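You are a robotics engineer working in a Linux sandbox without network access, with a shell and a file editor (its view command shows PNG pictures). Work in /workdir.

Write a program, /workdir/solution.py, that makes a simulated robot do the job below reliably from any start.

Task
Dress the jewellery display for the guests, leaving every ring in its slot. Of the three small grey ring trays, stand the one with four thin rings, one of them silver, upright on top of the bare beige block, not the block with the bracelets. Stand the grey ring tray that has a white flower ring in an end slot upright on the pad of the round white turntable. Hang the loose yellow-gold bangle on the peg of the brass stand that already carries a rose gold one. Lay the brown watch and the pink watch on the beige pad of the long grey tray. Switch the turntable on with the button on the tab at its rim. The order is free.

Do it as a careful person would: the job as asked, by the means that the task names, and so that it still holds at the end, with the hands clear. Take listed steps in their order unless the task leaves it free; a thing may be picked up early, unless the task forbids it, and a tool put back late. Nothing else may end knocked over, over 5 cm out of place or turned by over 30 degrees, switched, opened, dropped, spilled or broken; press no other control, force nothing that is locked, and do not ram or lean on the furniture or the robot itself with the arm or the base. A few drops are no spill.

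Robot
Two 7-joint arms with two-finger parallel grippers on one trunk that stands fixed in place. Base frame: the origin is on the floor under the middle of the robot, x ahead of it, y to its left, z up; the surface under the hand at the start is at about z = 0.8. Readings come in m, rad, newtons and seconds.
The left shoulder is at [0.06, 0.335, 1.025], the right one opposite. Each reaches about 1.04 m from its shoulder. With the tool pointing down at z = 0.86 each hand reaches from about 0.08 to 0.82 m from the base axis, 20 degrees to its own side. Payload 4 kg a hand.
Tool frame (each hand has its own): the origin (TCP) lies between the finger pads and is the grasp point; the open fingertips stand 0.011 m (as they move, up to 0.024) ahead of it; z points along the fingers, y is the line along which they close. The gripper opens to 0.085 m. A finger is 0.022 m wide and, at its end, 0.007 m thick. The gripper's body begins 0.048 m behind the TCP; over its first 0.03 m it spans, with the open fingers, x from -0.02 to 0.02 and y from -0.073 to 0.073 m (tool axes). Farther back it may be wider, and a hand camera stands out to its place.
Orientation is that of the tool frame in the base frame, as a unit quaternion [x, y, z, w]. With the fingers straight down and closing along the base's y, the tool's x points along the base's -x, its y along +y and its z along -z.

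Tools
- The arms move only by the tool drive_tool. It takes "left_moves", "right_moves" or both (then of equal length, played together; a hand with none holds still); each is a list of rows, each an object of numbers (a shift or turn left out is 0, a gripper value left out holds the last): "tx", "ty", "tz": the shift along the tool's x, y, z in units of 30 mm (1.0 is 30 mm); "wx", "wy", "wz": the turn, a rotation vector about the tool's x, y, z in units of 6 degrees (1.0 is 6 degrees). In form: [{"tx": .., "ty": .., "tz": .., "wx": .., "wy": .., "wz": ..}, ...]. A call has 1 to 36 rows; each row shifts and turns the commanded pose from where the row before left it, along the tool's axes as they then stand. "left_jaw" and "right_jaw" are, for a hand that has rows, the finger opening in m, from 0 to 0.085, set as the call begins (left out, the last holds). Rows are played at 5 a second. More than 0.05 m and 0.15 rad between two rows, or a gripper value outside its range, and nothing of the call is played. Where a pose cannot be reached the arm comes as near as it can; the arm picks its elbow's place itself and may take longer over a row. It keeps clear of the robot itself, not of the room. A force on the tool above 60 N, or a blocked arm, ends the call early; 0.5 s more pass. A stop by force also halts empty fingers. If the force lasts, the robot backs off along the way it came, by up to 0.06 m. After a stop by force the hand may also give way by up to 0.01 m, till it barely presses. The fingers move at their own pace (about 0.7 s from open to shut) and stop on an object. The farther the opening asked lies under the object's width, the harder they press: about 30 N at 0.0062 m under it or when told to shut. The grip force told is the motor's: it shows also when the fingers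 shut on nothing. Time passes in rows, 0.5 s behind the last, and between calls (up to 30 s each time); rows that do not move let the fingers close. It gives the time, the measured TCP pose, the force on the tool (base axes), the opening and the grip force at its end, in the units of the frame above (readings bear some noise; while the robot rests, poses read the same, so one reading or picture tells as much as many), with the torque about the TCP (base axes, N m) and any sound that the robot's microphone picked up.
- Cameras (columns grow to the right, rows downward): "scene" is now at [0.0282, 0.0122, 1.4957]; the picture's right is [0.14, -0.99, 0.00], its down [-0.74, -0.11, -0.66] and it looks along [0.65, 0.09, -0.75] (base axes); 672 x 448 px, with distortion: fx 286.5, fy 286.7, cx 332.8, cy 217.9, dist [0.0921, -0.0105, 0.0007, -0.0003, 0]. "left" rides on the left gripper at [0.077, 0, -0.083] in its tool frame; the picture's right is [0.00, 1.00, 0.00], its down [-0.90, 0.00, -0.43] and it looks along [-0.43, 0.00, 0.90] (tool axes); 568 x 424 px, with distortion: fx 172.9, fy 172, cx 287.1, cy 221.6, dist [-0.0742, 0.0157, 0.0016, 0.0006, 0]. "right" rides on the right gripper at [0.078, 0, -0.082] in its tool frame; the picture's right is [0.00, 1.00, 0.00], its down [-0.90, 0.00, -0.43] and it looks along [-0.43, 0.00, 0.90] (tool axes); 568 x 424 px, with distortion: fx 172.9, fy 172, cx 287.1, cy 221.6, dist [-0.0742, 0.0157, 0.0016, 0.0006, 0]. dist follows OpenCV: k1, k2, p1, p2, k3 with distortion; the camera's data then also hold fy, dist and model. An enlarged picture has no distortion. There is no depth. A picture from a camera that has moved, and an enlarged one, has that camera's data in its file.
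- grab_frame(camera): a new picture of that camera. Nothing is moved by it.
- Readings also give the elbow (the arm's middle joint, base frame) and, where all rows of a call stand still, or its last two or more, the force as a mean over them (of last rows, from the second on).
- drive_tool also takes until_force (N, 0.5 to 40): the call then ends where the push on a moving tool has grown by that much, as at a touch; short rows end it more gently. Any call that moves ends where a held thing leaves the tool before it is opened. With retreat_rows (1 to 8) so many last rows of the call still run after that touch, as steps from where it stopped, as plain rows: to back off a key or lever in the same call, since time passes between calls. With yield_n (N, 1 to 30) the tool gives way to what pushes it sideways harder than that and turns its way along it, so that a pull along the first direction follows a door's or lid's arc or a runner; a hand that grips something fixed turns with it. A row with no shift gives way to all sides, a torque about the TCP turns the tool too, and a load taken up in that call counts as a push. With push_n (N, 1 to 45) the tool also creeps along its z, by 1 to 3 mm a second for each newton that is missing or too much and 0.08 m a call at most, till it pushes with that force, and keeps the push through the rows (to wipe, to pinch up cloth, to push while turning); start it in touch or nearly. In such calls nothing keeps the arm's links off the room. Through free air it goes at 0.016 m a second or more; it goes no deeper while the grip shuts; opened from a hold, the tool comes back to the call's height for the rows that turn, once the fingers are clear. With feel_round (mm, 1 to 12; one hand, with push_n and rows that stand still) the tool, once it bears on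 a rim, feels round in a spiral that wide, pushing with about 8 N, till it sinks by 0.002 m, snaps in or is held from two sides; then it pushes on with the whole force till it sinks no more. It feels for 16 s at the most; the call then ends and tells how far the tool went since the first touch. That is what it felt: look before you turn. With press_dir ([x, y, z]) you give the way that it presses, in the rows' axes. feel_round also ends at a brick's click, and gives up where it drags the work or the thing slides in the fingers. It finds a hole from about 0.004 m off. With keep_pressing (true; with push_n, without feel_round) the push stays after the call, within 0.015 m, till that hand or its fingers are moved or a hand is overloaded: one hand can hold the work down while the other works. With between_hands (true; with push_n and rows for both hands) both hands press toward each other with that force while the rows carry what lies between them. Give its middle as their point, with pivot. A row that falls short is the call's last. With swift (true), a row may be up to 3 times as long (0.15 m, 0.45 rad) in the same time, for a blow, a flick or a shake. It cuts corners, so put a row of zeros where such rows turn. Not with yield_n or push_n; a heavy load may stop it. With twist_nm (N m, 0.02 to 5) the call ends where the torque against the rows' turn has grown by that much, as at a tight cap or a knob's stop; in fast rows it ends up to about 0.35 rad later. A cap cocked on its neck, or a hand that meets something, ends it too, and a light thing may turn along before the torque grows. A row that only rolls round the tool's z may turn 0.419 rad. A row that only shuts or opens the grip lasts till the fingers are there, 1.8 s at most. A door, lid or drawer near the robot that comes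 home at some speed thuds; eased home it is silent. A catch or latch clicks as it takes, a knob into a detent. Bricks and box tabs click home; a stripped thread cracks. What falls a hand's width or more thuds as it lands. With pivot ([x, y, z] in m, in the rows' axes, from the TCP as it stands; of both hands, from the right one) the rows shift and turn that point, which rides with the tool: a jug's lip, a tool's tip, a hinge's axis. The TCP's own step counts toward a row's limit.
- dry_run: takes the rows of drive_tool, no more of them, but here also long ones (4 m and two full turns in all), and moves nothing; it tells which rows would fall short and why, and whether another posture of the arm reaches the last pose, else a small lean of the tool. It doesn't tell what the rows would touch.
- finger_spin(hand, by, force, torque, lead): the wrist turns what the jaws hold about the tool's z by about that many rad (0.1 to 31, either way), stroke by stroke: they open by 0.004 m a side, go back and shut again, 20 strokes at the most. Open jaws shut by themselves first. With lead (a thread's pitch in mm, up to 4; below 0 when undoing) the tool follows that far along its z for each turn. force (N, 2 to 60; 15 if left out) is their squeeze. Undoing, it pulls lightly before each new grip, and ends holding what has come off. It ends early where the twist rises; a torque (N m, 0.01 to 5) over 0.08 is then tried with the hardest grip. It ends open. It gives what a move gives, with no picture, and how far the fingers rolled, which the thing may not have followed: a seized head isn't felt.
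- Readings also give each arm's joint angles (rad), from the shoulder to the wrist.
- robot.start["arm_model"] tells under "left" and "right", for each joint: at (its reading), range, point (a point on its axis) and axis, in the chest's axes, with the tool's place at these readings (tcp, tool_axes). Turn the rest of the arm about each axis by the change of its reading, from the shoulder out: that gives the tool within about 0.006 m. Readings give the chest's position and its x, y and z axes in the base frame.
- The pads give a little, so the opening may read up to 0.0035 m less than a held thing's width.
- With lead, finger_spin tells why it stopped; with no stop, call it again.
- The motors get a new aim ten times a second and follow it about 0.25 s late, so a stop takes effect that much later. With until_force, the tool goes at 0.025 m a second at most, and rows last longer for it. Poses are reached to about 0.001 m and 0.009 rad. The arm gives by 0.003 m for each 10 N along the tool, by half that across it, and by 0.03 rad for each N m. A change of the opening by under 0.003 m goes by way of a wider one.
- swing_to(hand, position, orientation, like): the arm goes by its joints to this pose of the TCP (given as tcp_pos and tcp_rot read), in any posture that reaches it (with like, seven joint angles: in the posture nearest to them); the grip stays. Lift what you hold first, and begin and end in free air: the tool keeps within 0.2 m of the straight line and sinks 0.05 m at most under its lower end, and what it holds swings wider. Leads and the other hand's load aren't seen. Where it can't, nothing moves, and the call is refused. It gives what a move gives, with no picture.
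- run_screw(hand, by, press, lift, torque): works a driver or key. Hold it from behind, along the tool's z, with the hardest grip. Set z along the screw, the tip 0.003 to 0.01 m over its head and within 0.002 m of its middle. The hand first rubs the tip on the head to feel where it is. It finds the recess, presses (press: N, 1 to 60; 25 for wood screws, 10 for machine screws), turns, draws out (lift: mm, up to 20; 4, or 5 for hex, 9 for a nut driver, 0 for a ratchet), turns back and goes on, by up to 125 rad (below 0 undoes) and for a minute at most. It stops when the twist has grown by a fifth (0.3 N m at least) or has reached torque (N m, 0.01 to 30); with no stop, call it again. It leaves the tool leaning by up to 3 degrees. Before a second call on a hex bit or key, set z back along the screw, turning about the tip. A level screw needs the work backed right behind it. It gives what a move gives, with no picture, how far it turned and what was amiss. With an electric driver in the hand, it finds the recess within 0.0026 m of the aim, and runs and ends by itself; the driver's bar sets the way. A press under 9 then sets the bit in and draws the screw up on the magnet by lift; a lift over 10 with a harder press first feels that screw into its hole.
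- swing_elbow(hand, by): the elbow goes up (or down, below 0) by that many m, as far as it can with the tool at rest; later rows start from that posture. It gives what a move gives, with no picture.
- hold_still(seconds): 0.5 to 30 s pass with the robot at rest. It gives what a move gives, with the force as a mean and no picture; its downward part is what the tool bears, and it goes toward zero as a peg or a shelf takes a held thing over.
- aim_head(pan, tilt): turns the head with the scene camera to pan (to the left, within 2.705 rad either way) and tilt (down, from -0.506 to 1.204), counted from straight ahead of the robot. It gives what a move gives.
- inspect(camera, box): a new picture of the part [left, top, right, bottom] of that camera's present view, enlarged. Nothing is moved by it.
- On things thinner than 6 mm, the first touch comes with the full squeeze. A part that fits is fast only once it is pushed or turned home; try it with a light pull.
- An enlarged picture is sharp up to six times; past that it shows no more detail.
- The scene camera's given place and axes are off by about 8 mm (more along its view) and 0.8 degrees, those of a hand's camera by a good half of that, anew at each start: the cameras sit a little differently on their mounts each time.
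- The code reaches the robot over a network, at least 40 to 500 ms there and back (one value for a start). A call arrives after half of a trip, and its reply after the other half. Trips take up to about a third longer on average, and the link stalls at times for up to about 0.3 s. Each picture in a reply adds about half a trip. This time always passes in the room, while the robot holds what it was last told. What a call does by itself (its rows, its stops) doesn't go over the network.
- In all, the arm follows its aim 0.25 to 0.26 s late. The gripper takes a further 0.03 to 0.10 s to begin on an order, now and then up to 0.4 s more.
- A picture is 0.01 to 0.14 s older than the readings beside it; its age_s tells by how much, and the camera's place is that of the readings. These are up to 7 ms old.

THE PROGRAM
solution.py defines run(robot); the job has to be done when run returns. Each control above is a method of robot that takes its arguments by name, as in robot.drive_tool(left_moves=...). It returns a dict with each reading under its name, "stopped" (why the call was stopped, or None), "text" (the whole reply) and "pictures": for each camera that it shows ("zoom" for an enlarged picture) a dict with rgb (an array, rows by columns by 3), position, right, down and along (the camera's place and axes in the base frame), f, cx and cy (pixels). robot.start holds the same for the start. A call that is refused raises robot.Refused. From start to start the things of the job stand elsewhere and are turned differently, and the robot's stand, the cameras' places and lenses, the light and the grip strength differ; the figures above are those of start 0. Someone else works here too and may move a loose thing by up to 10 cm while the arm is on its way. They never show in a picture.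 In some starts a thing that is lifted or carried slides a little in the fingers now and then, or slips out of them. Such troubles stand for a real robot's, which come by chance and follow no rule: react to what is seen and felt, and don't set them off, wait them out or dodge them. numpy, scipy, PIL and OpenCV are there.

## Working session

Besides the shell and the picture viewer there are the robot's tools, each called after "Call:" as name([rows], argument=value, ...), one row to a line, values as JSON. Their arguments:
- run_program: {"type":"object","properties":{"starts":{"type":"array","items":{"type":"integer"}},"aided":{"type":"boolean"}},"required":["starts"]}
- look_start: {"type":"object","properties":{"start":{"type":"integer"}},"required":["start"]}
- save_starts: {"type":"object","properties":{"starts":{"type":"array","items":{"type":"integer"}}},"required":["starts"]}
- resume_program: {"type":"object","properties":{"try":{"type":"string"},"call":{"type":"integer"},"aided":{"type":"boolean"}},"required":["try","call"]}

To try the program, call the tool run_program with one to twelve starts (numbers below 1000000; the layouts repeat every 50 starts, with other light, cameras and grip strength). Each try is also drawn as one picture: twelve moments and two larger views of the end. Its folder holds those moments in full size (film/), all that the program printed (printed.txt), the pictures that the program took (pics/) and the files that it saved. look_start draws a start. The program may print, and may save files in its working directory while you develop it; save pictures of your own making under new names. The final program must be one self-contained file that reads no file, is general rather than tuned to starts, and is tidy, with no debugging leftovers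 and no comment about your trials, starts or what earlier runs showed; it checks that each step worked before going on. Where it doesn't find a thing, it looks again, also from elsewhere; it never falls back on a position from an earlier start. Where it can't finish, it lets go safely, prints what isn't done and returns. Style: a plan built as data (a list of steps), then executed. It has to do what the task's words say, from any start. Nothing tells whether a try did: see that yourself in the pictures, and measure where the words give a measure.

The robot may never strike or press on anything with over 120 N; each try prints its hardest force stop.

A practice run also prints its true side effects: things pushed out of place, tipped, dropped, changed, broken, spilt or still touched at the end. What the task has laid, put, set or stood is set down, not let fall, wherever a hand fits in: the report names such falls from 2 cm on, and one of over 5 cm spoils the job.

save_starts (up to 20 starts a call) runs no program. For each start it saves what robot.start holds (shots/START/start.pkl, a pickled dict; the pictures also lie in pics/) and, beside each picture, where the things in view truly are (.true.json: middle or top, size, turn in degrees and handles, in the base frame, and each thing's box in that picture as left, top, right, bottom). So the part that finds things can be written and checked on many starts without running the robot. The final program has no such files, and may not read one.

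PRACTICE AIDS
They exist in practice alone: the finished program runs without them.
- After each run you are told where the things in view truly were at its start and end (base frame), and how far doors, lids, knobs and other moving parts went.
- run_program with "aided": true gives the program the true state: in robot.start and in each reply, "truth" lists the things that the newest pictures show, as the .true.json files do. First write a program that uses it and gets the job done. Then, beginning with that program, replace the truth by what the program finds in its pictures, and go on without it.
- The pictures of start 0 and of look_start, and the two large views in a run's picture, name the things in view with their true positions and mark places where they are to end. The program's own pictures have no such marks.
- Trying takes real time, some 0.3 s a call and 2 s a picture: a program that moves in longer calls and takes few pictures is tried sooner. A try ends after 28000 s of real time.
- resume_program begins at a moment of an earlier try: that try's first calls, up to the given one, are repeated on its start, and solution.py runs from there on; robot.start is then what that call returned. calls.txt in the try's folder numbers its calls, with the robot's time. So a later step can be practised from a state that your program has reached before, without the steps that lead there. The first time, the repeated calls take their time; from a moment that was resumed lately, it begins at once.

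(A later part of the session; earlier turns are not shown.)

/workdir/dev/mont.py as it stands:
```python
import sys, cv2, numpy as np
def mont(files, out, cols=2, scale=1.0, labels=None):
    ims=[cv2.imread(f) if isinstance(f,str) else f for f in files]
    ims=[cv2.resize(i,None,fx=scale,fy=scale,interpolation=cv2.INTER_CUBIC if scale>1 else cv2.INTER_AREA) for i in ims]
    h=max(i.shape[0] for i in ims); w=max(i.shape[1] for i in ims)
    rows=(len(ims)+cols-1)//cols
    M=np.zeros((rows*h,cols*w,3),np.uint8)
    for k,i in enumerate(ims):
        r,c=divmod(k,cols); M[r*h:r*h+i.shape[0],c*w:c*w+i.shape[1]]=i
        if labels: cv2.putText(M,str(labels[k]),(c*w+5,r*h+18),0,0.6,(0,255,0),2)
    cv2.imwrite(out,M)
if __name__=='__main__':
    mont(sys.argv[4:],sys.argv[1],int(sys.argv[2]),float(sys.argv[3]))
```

View /workdir/view/m1.png

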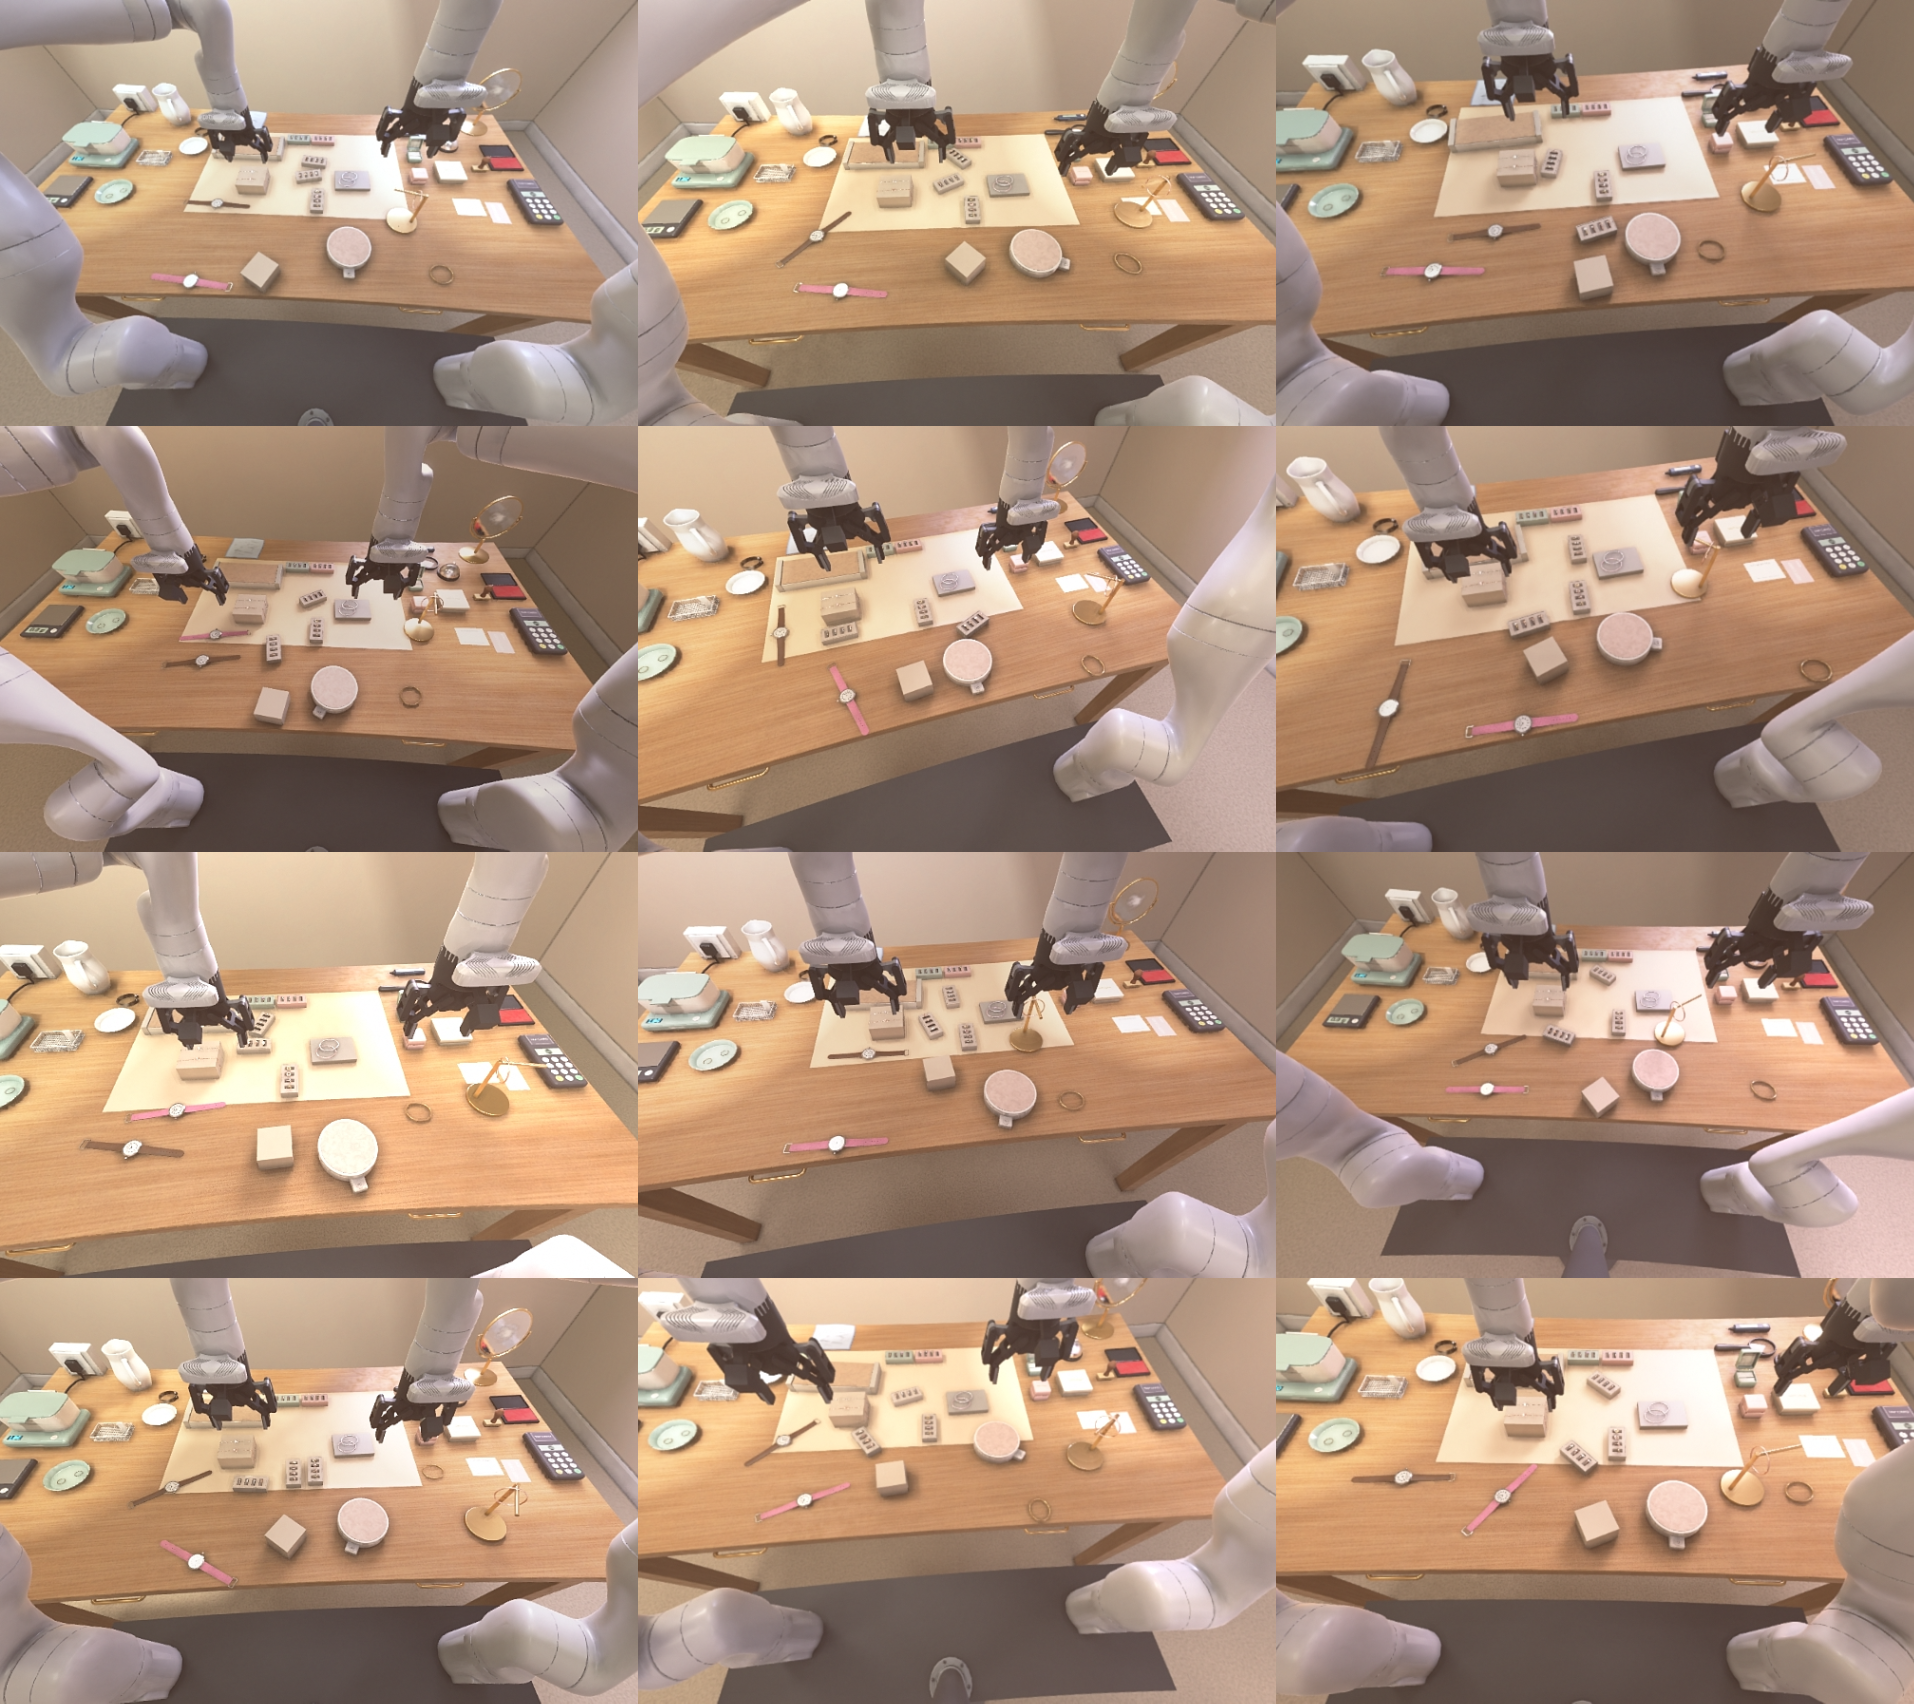

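```bash
cd /workdir; cat > dev/base0.py <<'E'
import math, time, pickle
import numpy as np
from scipy.spatial.transform import Rotation as Rot

def down(yaw, lean=0.0):
    """Tool frame, fingers down; yaw 0: camera on the robot's side. lean>0 tips the fingers toward the camera's side."""
    R = Rot.from_euler('z', yaw).as_matrix() @ np.diag([-1.0, 1.0, -1.0])
    return R @ Rot.from_euler('y', lean).as_matrix()

class Bot:
    def __init__(s, robot):
        s.r = robot; s.last = robot.start; s.truth = {}
        s.take(robot.start)
    def take(s, rep):
        if 'left_tcp_pos' in rep: s.last = rep
        for t in rep.get('truth', []) or []:
            s.truth[t['name']] = t
        return rep
    def pose(s, h):
        return np.array(s.last[h+'_tcp_pos']), Rot.from_quat(s.last[h+'_tcp_rot']).as_matrix()
    def rows(s, h, way, step=0.045, turn=0.14):
        p, R = s.pose(h); out = []
        for q, Q in way:
            q = np.array(q, float); Q = R if Q is None else Q
            rv = Rot.from_matrix(R.T @ Q).as_rotvec()
            n = max(1, math.ceil(np.linalg.norm(q-p)/step), math.ceil(np.linalg.norm(rv)/turn))
            d = (q-p)/n
            for i in range(n):
                t = R.T @ d / 0.03; w = rv/n/math.radians(6)
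                out.append(dict(tx=t[0], ty=t[1], tz=t[2], wx=w[0], wy=w[1], wz=w[2]))
                R = R @ Rot.from_rotvec(rv/n).as_matrix()
            p = q
        return [{k: float(v) for k, v in r.items()} for r in out]
    def go(s, h, *way, jaw=None, step=0.045, turn=0.14, **kw):
        rows = s.rows(h, way, step, turn)
        for i in range(0, len(rows), 36):
            a = {h+'_moves': rows[i:i+36]}
            if jaw is not None: a[h+'_jaw'] = jaw
            t0=time.time()
            rep = s.take(s.r.drive_tool(**a, **kw))
            print('go', h, np.round(way[-1][0],4), '->', rep[h+'_tcp_pos'], 'F', rep[h+'_force'], 'gap', rep[h+'_finger_gap'], 'q', rep[h+'_joint angles'], 'stop', rep['stopped'], list(rep.get('pictures', {})), 'dt %.1f' % (time.time()-t0), 't', rep['time'])
            if rep['stopped']: break
        return rep
E
cat dev/base0.py > solution.py; cat >> solution.py <<'E'

def run(robot):
    b = Bot(robot)
    print(robot.start.keys(), robot.start['truth'][:2] if isinstance(robot.start['truth'], list) else robot.start['truth'])
    rep = b.go('left', ([0.35, 0.6, 1.15], down(0)))
    print(rep.keys()); print(rep['text'])
    rep = b.go('right', ([0.35, -0.6, 1.15], down(0)))
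    rep = b.take(robot.aim_head(pan=0.0, tilt=0.9)); print(rep.keys(), rep['text'])
    t0=time.time(); rep = b.take(robot.grab_frame(camera='scene')); print(rep.keys(), rep['text'], time.time()-t0)
    for box in ([170,120,390,270],[330,120,550,270],[280,170,392,245]):
        t0=time.time(); rep = b.take(robot.inspect(camera='scene', box=box)); print(rep.keys(), rep['text'], time.time()-t0)
        print({k:(v if k!='rgb' else v.shape) for k,v in rep['pictures']['zoom'].items()})
    T = b.truth
    print(robot.dry_run(left_moves=b.rows('left', [([0.95,0.3,0.86], down(0))], step=0.3, turn=1))['text'])
    print(robot.dry_run(left_moves=b.rows('left', [([0.5,0.3,0.86], down(1.5))], step=0.3, turn=1))['text'])
    print(robot.dry_run(left_moves=b.rows('left', [([0.5,0.3,0.86], down(-1.5))], step=0.3, turn=1)))
    def look(h, name, height=0.10, half=0.08):
        t = T[name]; c = np.array(t.get('centre') or t.get('top'))
        p,_ = b.pose(h)
        q = c + [0.05, 0, height]
        b.go(h, ([p[0],p[1],max(p[2],1.05)], down(0)), ([q[0],q[1],max(q[2],1.05)], down(0)), (q, down(0)))
        rep = b.take(robot.grab_frame(camera=h)); P = rep['pictures'][h]
        d = c - P['position']; z = d @ P['along']
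        u = P['cx'] + P['f']*(d@P['right'])/z; v = P['cy'] + P['f']*(d@P['down'])/z; r = P['f']*half/z
        rep = b.take(robot.inspect(camera=h, box=[int(u-r), int(v-r*0.75), int(u+r), int(v+r*0.75)]))
        print(name, {k:(v if k!='rgb' else v.shape) for k,v in rep['pictures']['zoom'].items()})
    look('left', 'knot ring tray'); look('left', 'shell ring tray'); look('left', 'wreath ring tray')
    look('left', 'brown watch', half=0.13); look('left', 'pink watch', half=0.13); look('left','small block top'); look('left','watch tray pad', half=0.17, height=0.15)
    p,_=b.pose('left'); b.go('left', ([p[0],p[1],1.1],down(0)), ([0.35, 0.6, 1.15], down(0)))
    look('right', 'turntable pad', half=0.12); look('right', 'gold bangle'); look('right','bangle stand peg')
E
```

```text
(no output)
```

Call:
run_program(starts=[4], aided=true)

```text
start 4: the program ran to its end; ended at 71 s after 41 calls; force stops 0; side effects: none; picture: runs/002_start4/film.png
truly, at the start (base frame, m): knot ring tray middle [0.733, -0.055, 0.811], turned 66.0 degrees; small block top top [0.37, 0.029, 0.852], turned -11.0 degrees; shell ring tray middle [0.619, 0.015, 0.811], turned 154.0 degrees; turntable pad top [0.399, -0.199, 0.834], turned -19.0 degrees; gold bangle middle [0.272, -0.409, 0.803], turned 98.0 degrees; bangle stand peg top [0.514, -0.431, 0.952], turned -141.0 degrees; brown watch middle [0.463, 0.385, 0.805], turned 177.0 degrees; watch tray pad top [0.813, 0.224, 0.832], turned -90.0 degrees; pink watch middle [0.281, 0.206, 0.805], turned 96.0 degrees; turntable switch middle [0.373, -0.276, 0.816], slid to -0.0 (shut 0.0, open 0.002); small display block middle [0.37, 0.029, 0.826], turned -13.0 degrees; bracelet display block middle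 [0.618, 0.168, 0.827], turned -90.0 degrees; turntable plate middle [0.399, -0.199, 0.831], turned to 0.0 degrees (shut 0.0, open 360.0); display turntable middle [0.395, -0.211, 0.813], turned -19.0 degrees; wreath ring tray middle [0.545, -0.075, 0.811], turned -91.0 degrees; round rose gold bangle middle [0.533, -0.454, 0.922], turned -141.0 degrees
truly, at the end (base frame, m): knot ring tray middle [0.733, -0.055, 0.811], turned 66.0 degrees; small block top top [0.37, 0.029, 0.852], turned -11.0 degrees; shell ring tray middle [0.619, 0.015, 0.811], turned 154.0 degrees; turntable pad top [0.399, -0.199, 0.834], turned -19.0 degrees; gold bangle middle [0.272, -0.409, 0.803], turned 98.0 degrees; bangle stand peg top [0.514, -0.431, 0.952], turned -141.0 degrees; brown watch middle [0.463, 0.385, 0.805], turned 177.0 degrees; watch tray pad top [0.813, 0.224, 0.832], turned -90.0 degrees; pink watch middle [0.281, 0.206, 0.805], turned 96.0 degrees; turntable switch middle [0.373, -0.276, 0.816], slid to -0.0 (shut 0.0, open 0.002); round rose gold bangle middle [0.533, -0.454, 0.922], turned -141.0 degrees; silver butterfly bracelet middle [0.637, 0.169, 0.854], turned -88.0 degrees; silver butterfly bracelet chain middle [0.636, 0.131, 0.846]; rose gold butterfly bracelet middle [0.599, 0.168, 0.854], turned -88.0 degrees; silver butterfly bracelet chain middle [0.634, 0.206, 0.846]; rose gold butterfly bracelet chain middle [0.599, 0.13, 0.844]
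truly, parts that move: turntable switch slides from 0 (shut) to 2 (open) mm: -0 at the start, -0 to -0 on the way, -0 at the end; turntable plate turns from 0 (shut) to 360 (open) degrees: 0 at the start, 0 to 0 on the way, 0 at the end; terminal clear key slides from 0 (shut) to 2 (open) mm: -0 at the start, -0 to -0 on the way, -0 at the end; scale tare key slides from 0 (shut) to 2 (open) mm: -0 at the start, -0 to -0 on the way, -0 at the end; cleaning drawer slides from 0 (shut) to 280 (open) mm: 0 at the start, 0 to 0 on the way, 0 at the end; packing drawer slides from 0 (shut) to 280 (open) mm: 0 at the start, 0 to 0 on the way, 0 at the end
: 342.5, 'cx': 291.5, 'cy': 337.2, 'age_s': 0.05, 'rgb': (421, 568, 3)}
go left [0.42  0.029 0.952] -> [0.4204, 0.0261, 0.9525] F [0.6, 0.3, 0.1] gap 0.0852 q [0.024, 0.843, -1.314, 1.536, 0.826, 1.405, 1.744] stop None [] dt 3.9 t 46.6
small block top {'position': array([0.3436, 0.0261, 1.035 ]), 'right': array([-1.4e-03,  1.0e+00, -2.0e-04]), 'down': array([0.9011, 0.0014, 0.4337]), 'along': array([ 4.337e-01,  4.000e-04, -9.011e-01]), 'f': 585.1, 'cx': 275.7, 'cy': 406.2, 'age_s': 0.045, 'rgb': (421, 568, 3)}
go left [0.863 0.224 0.982] -> [0.6889, 0.1505, 1.0495] F [0.9, 0.1, -0.5] gap 0.0852 q [0.241, 1.093, -1.117, 0.106, 1.073, 1.997, 2.794] stop None [] dt 3.2 t 52.2
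watch tray pad {'position': array([0.6122, 0.1498, 1.1324]), 'right': array([-0.0016,  1.    , -0.    ]), 'down': array([0.9011, 0.0014, 0.4337]), 'along': array([ 4.337e-01,  6.000e-04, -9.011e-01]), 'f': 564.3, 'cx': 162.8, 'cy': 128.3, 'age_s': 0.034, 'rgb': (421, 568, 3)}
go left [0.35 0.6  1.15] -> [0.6883, 0.1507, 1.0533] F [1.5, 0.0, 0.4] gap 0.0852 q [0.265, 1.098, -1.105, 0.052, 1.084, 2.016, 2.824] stop None [] dt 1.8 t 54.9
go right [ 0.449 -0.199  0.934] -> [0.4485, -0.2003, 0.9321] F [0.5, -0.2, -0.6] gap 0.0851 q [-0.463, 0.747, -1.314, 1.777, 0.766, 1.244, 2.079] stop None [] dt 4.7 t 59.5
turntable pad {'position': array([ 0.3715, -0.1999,  1.0151]), 'right': array([3.e-04, 1.e+00, 9.e-04]), 'down': array([ 9.024e-01, -8.000e-04,  4.309e-01]), 'along': array([ 4.309e-01,  7.000e-04, -9.024e-01]), 'f': 381.2, 'cx': 283.6, 'cy': 340.1, 'age_s': 0.029, 'rgb': (421, 568, 3)}
go right [ 0.322 -0.409  0.903] -> [0.3209, -0.4105, 0.9033] F [0.4, 0.7, 0.7] gap 0.0851 q [-1.328, 0.838, -1.7, 2.22, 0.892, 1.237, 2.318] stop None [] dt 2.9 t 64.5
gold bangle {'position': array([ 0.2442, -0.4096,  0.9866]), 'right': array([4.e-04, 1.e+00, 7.e-04]), 'down': array([ 9.023e-01, -6.000e-04,  4.311e-01]), 'along': array([ 4.311e-01,  5.000e-04, -9.023e-01]), 'f': 590.4, 'cx': 284.7, 'cy': 402.5, 'age_s': 0.033, 'rgb': (421, 568, 3)}
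go right [ 0.564 -0.431  1.052] -> [0.5636, -0.4293, 1.0529] F [0.5, 0.4, 0.0] gap 0.0851 q [-0.759, 0.876, -1.461, 1.147, 0.888, 1.759, 2.726] stop None [] dt 2.9 t 69.1
bangle stand peg {'position': array([ 0.4861, -0.4289,  1.1362]), 'right': array([1.e-04, 1.e+00, 5.e-04]), 'down': array([ 9.022e-01, -3.000e-04,  4.313e-01]), 'along': array([ 4.313e-01,  4.000e-04, -9.022e-01]), 'f': 590.4, 'cx': 294.0, 'cy': 402.5, 'age_s': 0.051, 'rgb': (421, 568, 3)}
```

```bash
cd /workdir; ls runs runs/002_start4 runs/002_start4/pics | head -120; cut -c1-420 runs/002_start4/printed.txt | head -150; cat runs/002_start4/calls.txt | head -20
```

```text
runs:
002_start4

runs/002_start4:
calls.txt
film
film.png
pics
printed.txt
solution.py

runs/002_start4/pics:
000_left.json
000_left.png
000_right.json
000_right.png
000_scene.json
000_scene.png
005_scene.json
005_scene.png
006_zoom.json
006_zoom.png
007_zoom.json
007_zoom.png
008_zoom.json
008_zoom.png
014_left.json
014_left.png
015_zoom.json
015_zoom.png
018_left.json
018_left.png
019_zoom.json
019_zoom.png
021_left.json
021_left.png
022_zoom.json
022_zoom.png
025_left.json
025_left.png
027_zoom.json
027_zoom.png
030_left.json
030_left.png
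031_zoom.json
031_zoom.png
033_left.json
033_left.png
035_zoom.json
035_zoom.png
037_left.json
037_left.png
039_zoom.json
039_zoom.png
043_right.json
043_right.png
044_zoom.json
044_zoom.png
046_right.json
046_right.png
048_zoom.json
048_zoom.png
050_right.json
050_right.png
051_zoom.json
051_zoom.png
dict_keys(['stopped', 'text', 'time', 'left_tcp_pos', 'left_tcp_rot', 'left_force', 'left_ft_torque', 'left_finger_gap', 'left_grasp_force', 'left_joint angles', 'left_elbow', 'right_tcp_pos', 'right_tcp_rot', 'right_force', 'right_ft_torque', 'right_finger_gap', 'right_grasp_force', 'right_joint angles', 'right_elbow', 'chest position', 'chest axes', 'head pan, tilt', 'truth', 'pictures', 'arm_model']) [{'name': 'kn
go left [0.35 0.6  1.15] -> [0.3496, 0.6009, 1.1518] F [0.3, -0.2, 0.6] gap 0.0852 q [-1.494, 0.803, -1.906, 1.271, 0.853, 2.018, 3.058] stop None [] dt 3.4 t 4.8
dict_keys(['stopped', 'text', 'time', 'left_tcp_pos', 'left_tcp_rot', 'left_force', 'left_ft_torque', 'left_finger_gap', 'left_grasp_force', 'left_joint angles', 'left_elbow', 'right_tcp_pos', 'right_tcp_rot', 'right_force', 'right_ft_torque', 'right_finger_gap', 'right_grasp_force', 'right_joint angles', 'right_elbow', "left joints allow a turn about the tool's z of", 'chest position', 'chest axes', 'head pan, tilt'
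time: 4.8
left_tcp_pos: [0.3496, 0.6009, 1.1518]
left_tcp_rot: [0.0, 1.0, 0.0, 0.0]
left_force: [0.3, -0.2, 0.6]
left_ft_torque: [-0.02, -0.02, 0.01]
left_finger_gap: 0.0852
left_grasp_force: 0.0
left_joint angles: [-1.494, 0.803, -1.906, 1.271, 0.853, 2.018, 3.058]
left_elbow: [0.0669, 0.63, 1.3214]
right_tcp_pos: [0.4123, -0.2036, 1.1412]
right_tcp_rot: [0.0, 1.0, 0.0, 0.0]
right_force: [-0.9, -0.1, -0.9]
right_ft_torque: [0.03, -0.01, 0.0]
right_finger_gap: 0.0851
right_grasp_force: 0.2
right_joint angles: [-0.325, 0.229, -0.869, 1.377, 0.175, 1.614, 2.618]
right_elbow: [0.1432, -0.3658, 1.4349]
left joints allow a turn about the tool's z of: [0.0, -6.283]
chest position: [-0.0, 0.0001, 1.0247]
chest axes: [[1.0, 0.0, 0.0], [0.0, 1.0, 0.0], [0.0, 0.0, 1.0]]
head pan, tilt: [-0.03, 1.035]
go right [ 0.35 -0.6   1.15] -> [0.3516, -0.5988, 1.1514] F [-0.3, 0.0, -0.7] gap 0.0851 q [-1.492, 0.794, -1.892, 1.272, 0.843, 2.007, 3.06] stop None [] dt 3.7 t 9.3
dict_keys(['stopped', 'text', 'time', 'left_tcp_pos', 'left_tcp_rot', 'left_force', 'left_ft_torque', 'left_finger_gap', 'left_grasp_force', 'left_joint angles', 'left_elbow', 'right_tcp_pos', 'right_tcp_rot', 'right_force', 'right_ft_torque', 'right_finger_gap', 'right_grasp_force', 'right_joint angles', 'right_elbow', 'chest position', 'chest axes', 'head pan, tilt', 'truth', 'pictures']) time: 10.8
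left_tcp_pos: [0.3498, 0.6007, 1.1525]
left_tcp_rot: [0.0, 1.0, 0.0, 0.0]
left_force: [0.5, -0.8, -0.5]
left_ft_torque: [-0.03, -0.01, -0.01]
left_finger_gap: 0.0852
left_grasp_force: 0.0
left_joint angles: [-1.492, 0.803, -1.906, 1.267, 0.853, 2.019, 3.06]
left_elbow: [0.0672, 0.631, 1.3213]
right_tcp_pos: [0.3517, -0.5987, 1.1514]
right_tcp_rot: [0.0, 1.0, 0.0, 0.0]
right_force: [-0.1, 0.4, -0.8]
right_ft_torque: [0.0, -0.01, 0.02]
right_finger_gap: 0.0851
right_grasp_force: 0.1
right_joint angles: [-1.492, 0.794, -1.892, 1.272, 0.843, 2.005, 3.06]
right_elbow: [0.0669, -0.625, 1.3252]
chest position: [-0.0, 0.0001, 1.0247]
chest axes: [[1.0, 0.0, 0.0], [0.0, 1.0, 0.0], [0.0, 0.0, 1.0]]
head pan, tilt: [0.002, 0.901]
dict_keys(['stopped', 'text', 'taken', 'truth', 'pictures']) taken 1.9451866149902344
dict_keys(['stopped', 'text', '3.02 times; it has an f, cx and cy of its own', 'truth', 'pictures']) 3.02 times; it has an f, cx and cy of its own 2.0951945781707764
{'position': array([2.5900e-02, 1.0000e-04, 1.4915e+00]), 'right': array([ 0.0011, -1.    ,  0.    ]), 'down': array([-0.7841, -0.0009, -0.6206]), 'along': array([ 6.206e-01,  7.000e-04, -7.841e-01]), 'f': 902.4, 'cx': 489.3, 'cy': 291.7, 'age_s': 0.03, 'rgb': (448, 672, 3)}
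dict_keys(['stopped', 'text', '3.01 times; it has an f, cx and cy of its own', 'truth', 'pictures']) 3.01 times; it has an f, cx and cy of its own 2.2011404037475586
{'position': array([2.5900e-02, 1.0000e-04, 1.4915e+00]), 'right': array([ 0.0011, -1.    ,  0.    ]), 'down': array([-0.7841, -0.0009, -0.6206]), 'along': array([ 6.206e-01,  7.000e-04, -7.841e-01]), 'f': 900.0, 'cx': 26.5, 'cy': 291.7, 'age_s': 0.035, 'rgb': (448, 672, 3)}
dict_keys(['stopped', 'text', '5.99 times; it has an f, cx and cy of its own', 'truth', 'pictures']) 5.99 times; it has an f, cx and cy of its own 1.7466661930084229
{'position': array([2.5900e-02, 1.0000e-04, 1.4915e+00]), 'right': array([ 0.0011, -1.    ,  0.    ]), 'down': array([-0.7841, -0.0009, -0.6206]), 'along': array([ 6.206e-01,  7.000e-04, -7.841e-01]), 'f': 1791.5, 'cx': 316.9, 'cy': 286.0, 'age_s': 0.03, 'rgb': (448, 672, 3)}
left hand would fall short: row 2, 3 (row 2: joint 7 at its end (1 is at the shoulder); short by 0.008 m and 0.0 rad; no clear posture reaches the last pose from here)
every row is in reach
{'stopped': None, 'text': 'left hand would fall short: row 2 (row 2: joint 6, 7 at its end (1 is at the shoulder); short by 0.14 m and 0.489 rad; another posture of the arm reaches the last pose)', 'left hand would fall short': 'row 2 (row 2: joint 6, 7 at its end (1 is at the shoulder); short by 0.14 m and 0.489 rad; another posture of the arm reaches the last pose)', 'truth': [{'name': 'knot ring tray', 'centre': [
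go left [ 0.783 -0.055  0.911] -> [0.6652, 0.1257, 1.0775] F [0.3, 0.8, 0.8] gap 0.0852 q [0.297, 1.056, -1.15, 0.086, 1.108, 2.049, 2.758] stop None [] dt 3.2 t 19.7
knot ring tray {'position': array([0.5886, 0.1255, 1.1607]), 'right': array([1.e-04, 1.e+00, 1.e-04]), 'down': array([ 9.022e-01, -1.000e-04,  4.311e-01]), 'along': array([ 4.311e-01,  1.000e-04, -9.022e-01]), 'f': 1248.9, 'cx': 903.0, 'cy': 288.0, 'age_s': 0.048, 'rgb': (421, 568, 3)}
go left [0.669 0.015 0.911] -> [0.6674, 0.0888, 1.0659] F [-0.3, 0.8, -0.5] gap 0.0852 q [0.382, 1.089, -1.34, 0.021, 1.332, 2.025, 2.738] stop None [] dt 3.4 t 25.2
shell ring tray {'position': array([0.5888, 0.0891, 1.1477]), 'right': array([ 6.e-04,  1.e+00, -7.e-03]), 'down': array([0.8925, 0.0026, 0.4511]), 'along': array([ 0.4511, -0.0065, -0.8925]), 'f': 1023.8, 'cx': 533.0, 'cy': 639.8, 'age_s': 0.024, 'rgb': (421, 568, 3)}
go left [ 0.595 -0.075  0.911] -> [0.607, -0.0435, 1.0516] F [0.1, 0.1, 0.3] gap 0.0852 q [0.6, 1.112, -1.412, 0.028, 1.4, 1.998, 2.513] stop None [] dt 2.4 t 29.5
wreath ring tray {'position': array([ 0.5283, -0.0424,  1.133 ]), 'right': array([ 0.0018,  0.9999, -0.0139]), 'down': array([0.8919, 0.0046, 0.4522]), 'along': array([ 0.4522, -0.0132, -0.8918]), 'f': 954.6, 'cx': 383.5, 'cy': 653.4, 'age_s': 0.037, 'rgb': (421, 568, 3)}
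go left [0.513 0.385 0.905] -> [0.5123, 0.3842, 0.8982] F [-0.2, -0.2, 0.1] gap 0.0852 q [-0.859, 1.107, -1.573, 1.695, 1.117, 1.496, 2.32] stop None [] dt 6.1 t 35.7
brown watch {'position': array([0.4349, 0.3849, 0.9796]), 'right': array([ 0.0022,  0.9999, -0.0121]), 'down': array([0.8934, 0.0035, 0.4492]), 'along': array([ 0.4492, -0.0118, -0.8933]), 'f': 334.3, 'cx': 280.5, 'cy': 331.2, 'age_s': 0.021, 'rgb': (421, 568, 3)}
go left [0.331 0.206 0.905] -> [0.334, 0.2086, 0.9025] F [0.0, 0.2, -0.3] gap 0.0852 q [-0.574, 0.756, -1.557, 2.15, 0.85, 1.154, 1.731] stop None [] dt 4.4 t 41.7
pink watch {'position': array([0.2574, 0.208 , 0.9856]), 'right': array([-4.e-04,  1.e+00,  3.e-03]), 'down': array([ 9.022e-01, -9.000e-04,  4.313e-01]), 'along': array([ 0.4313,  0.0029, -0.9022]), 'f': 342.5, 'cx': 291.5, 'cy': 337.2, 'age_s': 0.05, 'rgb': (421, 568, 3)}
go left [0.42  0.029 0.952] -> [0.4204, 0.0261, 0.9525] F [0.6, 0.3, 0.1] gap 0.0852 q [0.024, 0.843, -1.314, 1.536, 0.826, 1.405, 1.744] stop None [] dt 3.9 t 46.6
small block top {'position': array([0.3436, 0.0261, 1.035 ]), 'right': array([-1.4e-03,  1.0e+00, -2.0e-04]), 'down': array([0.9011, 0.0014, 0.4337]), 'along': array([ 4.337e-01,  4.000e-04, -9.011e-01]), 'f': 585.1, 'cx': 275.7, 'cy': 406.2, 'age_s': 0.045, 'rgb': (421, 568, 3)}
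go left [0.863 0.224 0.982] -> [0.6889, 0.1505, 1.0495] F [0.9, 0.1, -0.5] gap 0.0852 q [0.241, 1.093, -1.117, 0.106, 1.073, 1.997, 2.794] stop None [] dt 3.2 t 52.2
watch tray pad {'position': array([0.6122, 0.1498, 1.1324]), 'right': array([-0.0016,  1.    , -0.    ]), 'down': array([0.9011, 0.0014, 0.4337]), 'along': array([ 4.337e-01,  6.000e-04, -9.011e-01]), 'f': 564.3, 'cx': 162.8, 'cy': 128.3, 'age_s': 0.034, 'rgb': (421, 568, 3)}
go left [0.35 0.6  1.15] -> [0.6883, 0.1507, 1.0533] F [1.5, 0.0, 0.4] gap 0.0852 q [0.265, 1.098, -1.105, 0.052, 1.084, 2.016, 2.824] stop None [] dt 1.8 t 54.9
go right [ 0.449 -0.199  0.934] -> [0.4485, -0.2003, 0.9321] F [0.5, -0.2, -0.6] gap 0.0851 q [-0.463, 0.747, -1.314, 1.777, 0.766, 1.244, 2.079] stop None [] dt 4.7 t 59.5
turntable pad {'position': array([ 0.3715, -0.1999,  1.0151]), 'right': array([3.e-04, 1.e+00, 9.e-04]), 'down': array([ 9.024e-01, -8.000e-04,  4.309e-01]), 'along': array([ 4.309e-01,  7.000e-04, -9.024e-01]), 'f': 381.2, 'cx': 283.6, 'cy': 340.1, 'age_s': 0.029, 'rgb': (421, 568, 3)}
go right [ 0.322 -0.409  0.903] -> [0.3209, -0.4105, 0.9033] F [0.4, 0.7, 0.7] gap 0.0851 q [-1.328, 0.838, -1.7, 2.22, 0.892, 1.237, 2.318] stop None [] dt 2.9 t 64.5
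gold bangle {'position': array([ 0.2442, -0.4096,  0.9866]), 'right': array([4.e-04, 1.e+00, 7.e-04]), 'down': array([ 9.023e-01, -6.000e-04,  4.311e-01]), 'along': array([ 4.311e-01,  5.000e-04, -9.023e-01]), 'f': 590.4, 'cx': 284.7, 'cy': 402.5, 'age_s': 0.033, 'rgb': (421, 568, 3)}
go right [ 0.564 -0.431  1.052] -> [0.5636, -0.4293, 1.0529] F [0.5, 0.4, 0.0] gap 0.0851 q [-0.759, 0.876, -1.461, 1.147, 0.888, 1.759, 2.726] stop None [] dt 2.9 t 69.1
bangle stand peg {'position': array([ 0.4861, -0.4289,  1.1362]), 'right': array([1.e-04, 1.e+00, 5.e-04]), 'down': array([ 9.022e-01, -3.000e-04,  4.313e-01]), 'along': array([ 4.313e-01,  4.000e-04, -9.022e-01]), 'f': 590.4, 'cx': 294.0, 'cy': 402.5, 'age_s': 0.051, 'rgb': (421, 568, 3)}
1 4.8 s drive_tool
2 9.3 s drive_tool
3 10.8 s aim_head
4 11.3 s grab_frame
5 12.1 s inspect
6 12.8 s inspect
7 13.5 s inspect
8 14.2 s dry_run
9 14.7 s dry_run
10 15.2 s dry_run
11 19.7 s drive_tool
12 20.2 s grab_frame
13 20.9 s inspect
14 25.2 s drive_tool
15 25.7 s grab_frame
16 26.4 s inspect
17 29.5 s drive_tool
18 30.0 s grab_frame
19 30.7 s inspect
20 35.7 s drive_tool
```

```bash
cd /workdir; P=runs/002_start4/pics; python3 dev/mont.py view/m1.png 2 1.25 $P/005_scene.png $P/006_zoom.png $P/007_zoom.png $P/008_zoom.png; python3 dev/mont.py view/m2.png 3 1.0 $P/015_zoom.png $P/019_zoom.png $P/022_zoom.png $P/027_zoom.png $P/031_zoom.png $P/035_zoom.png $P/039_zoom.png $P/044_zoom.png $P/048_zoom.png $P/051_zoom.png $P/046_right.png $P/050_right.png
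```

```text
(no output)
```

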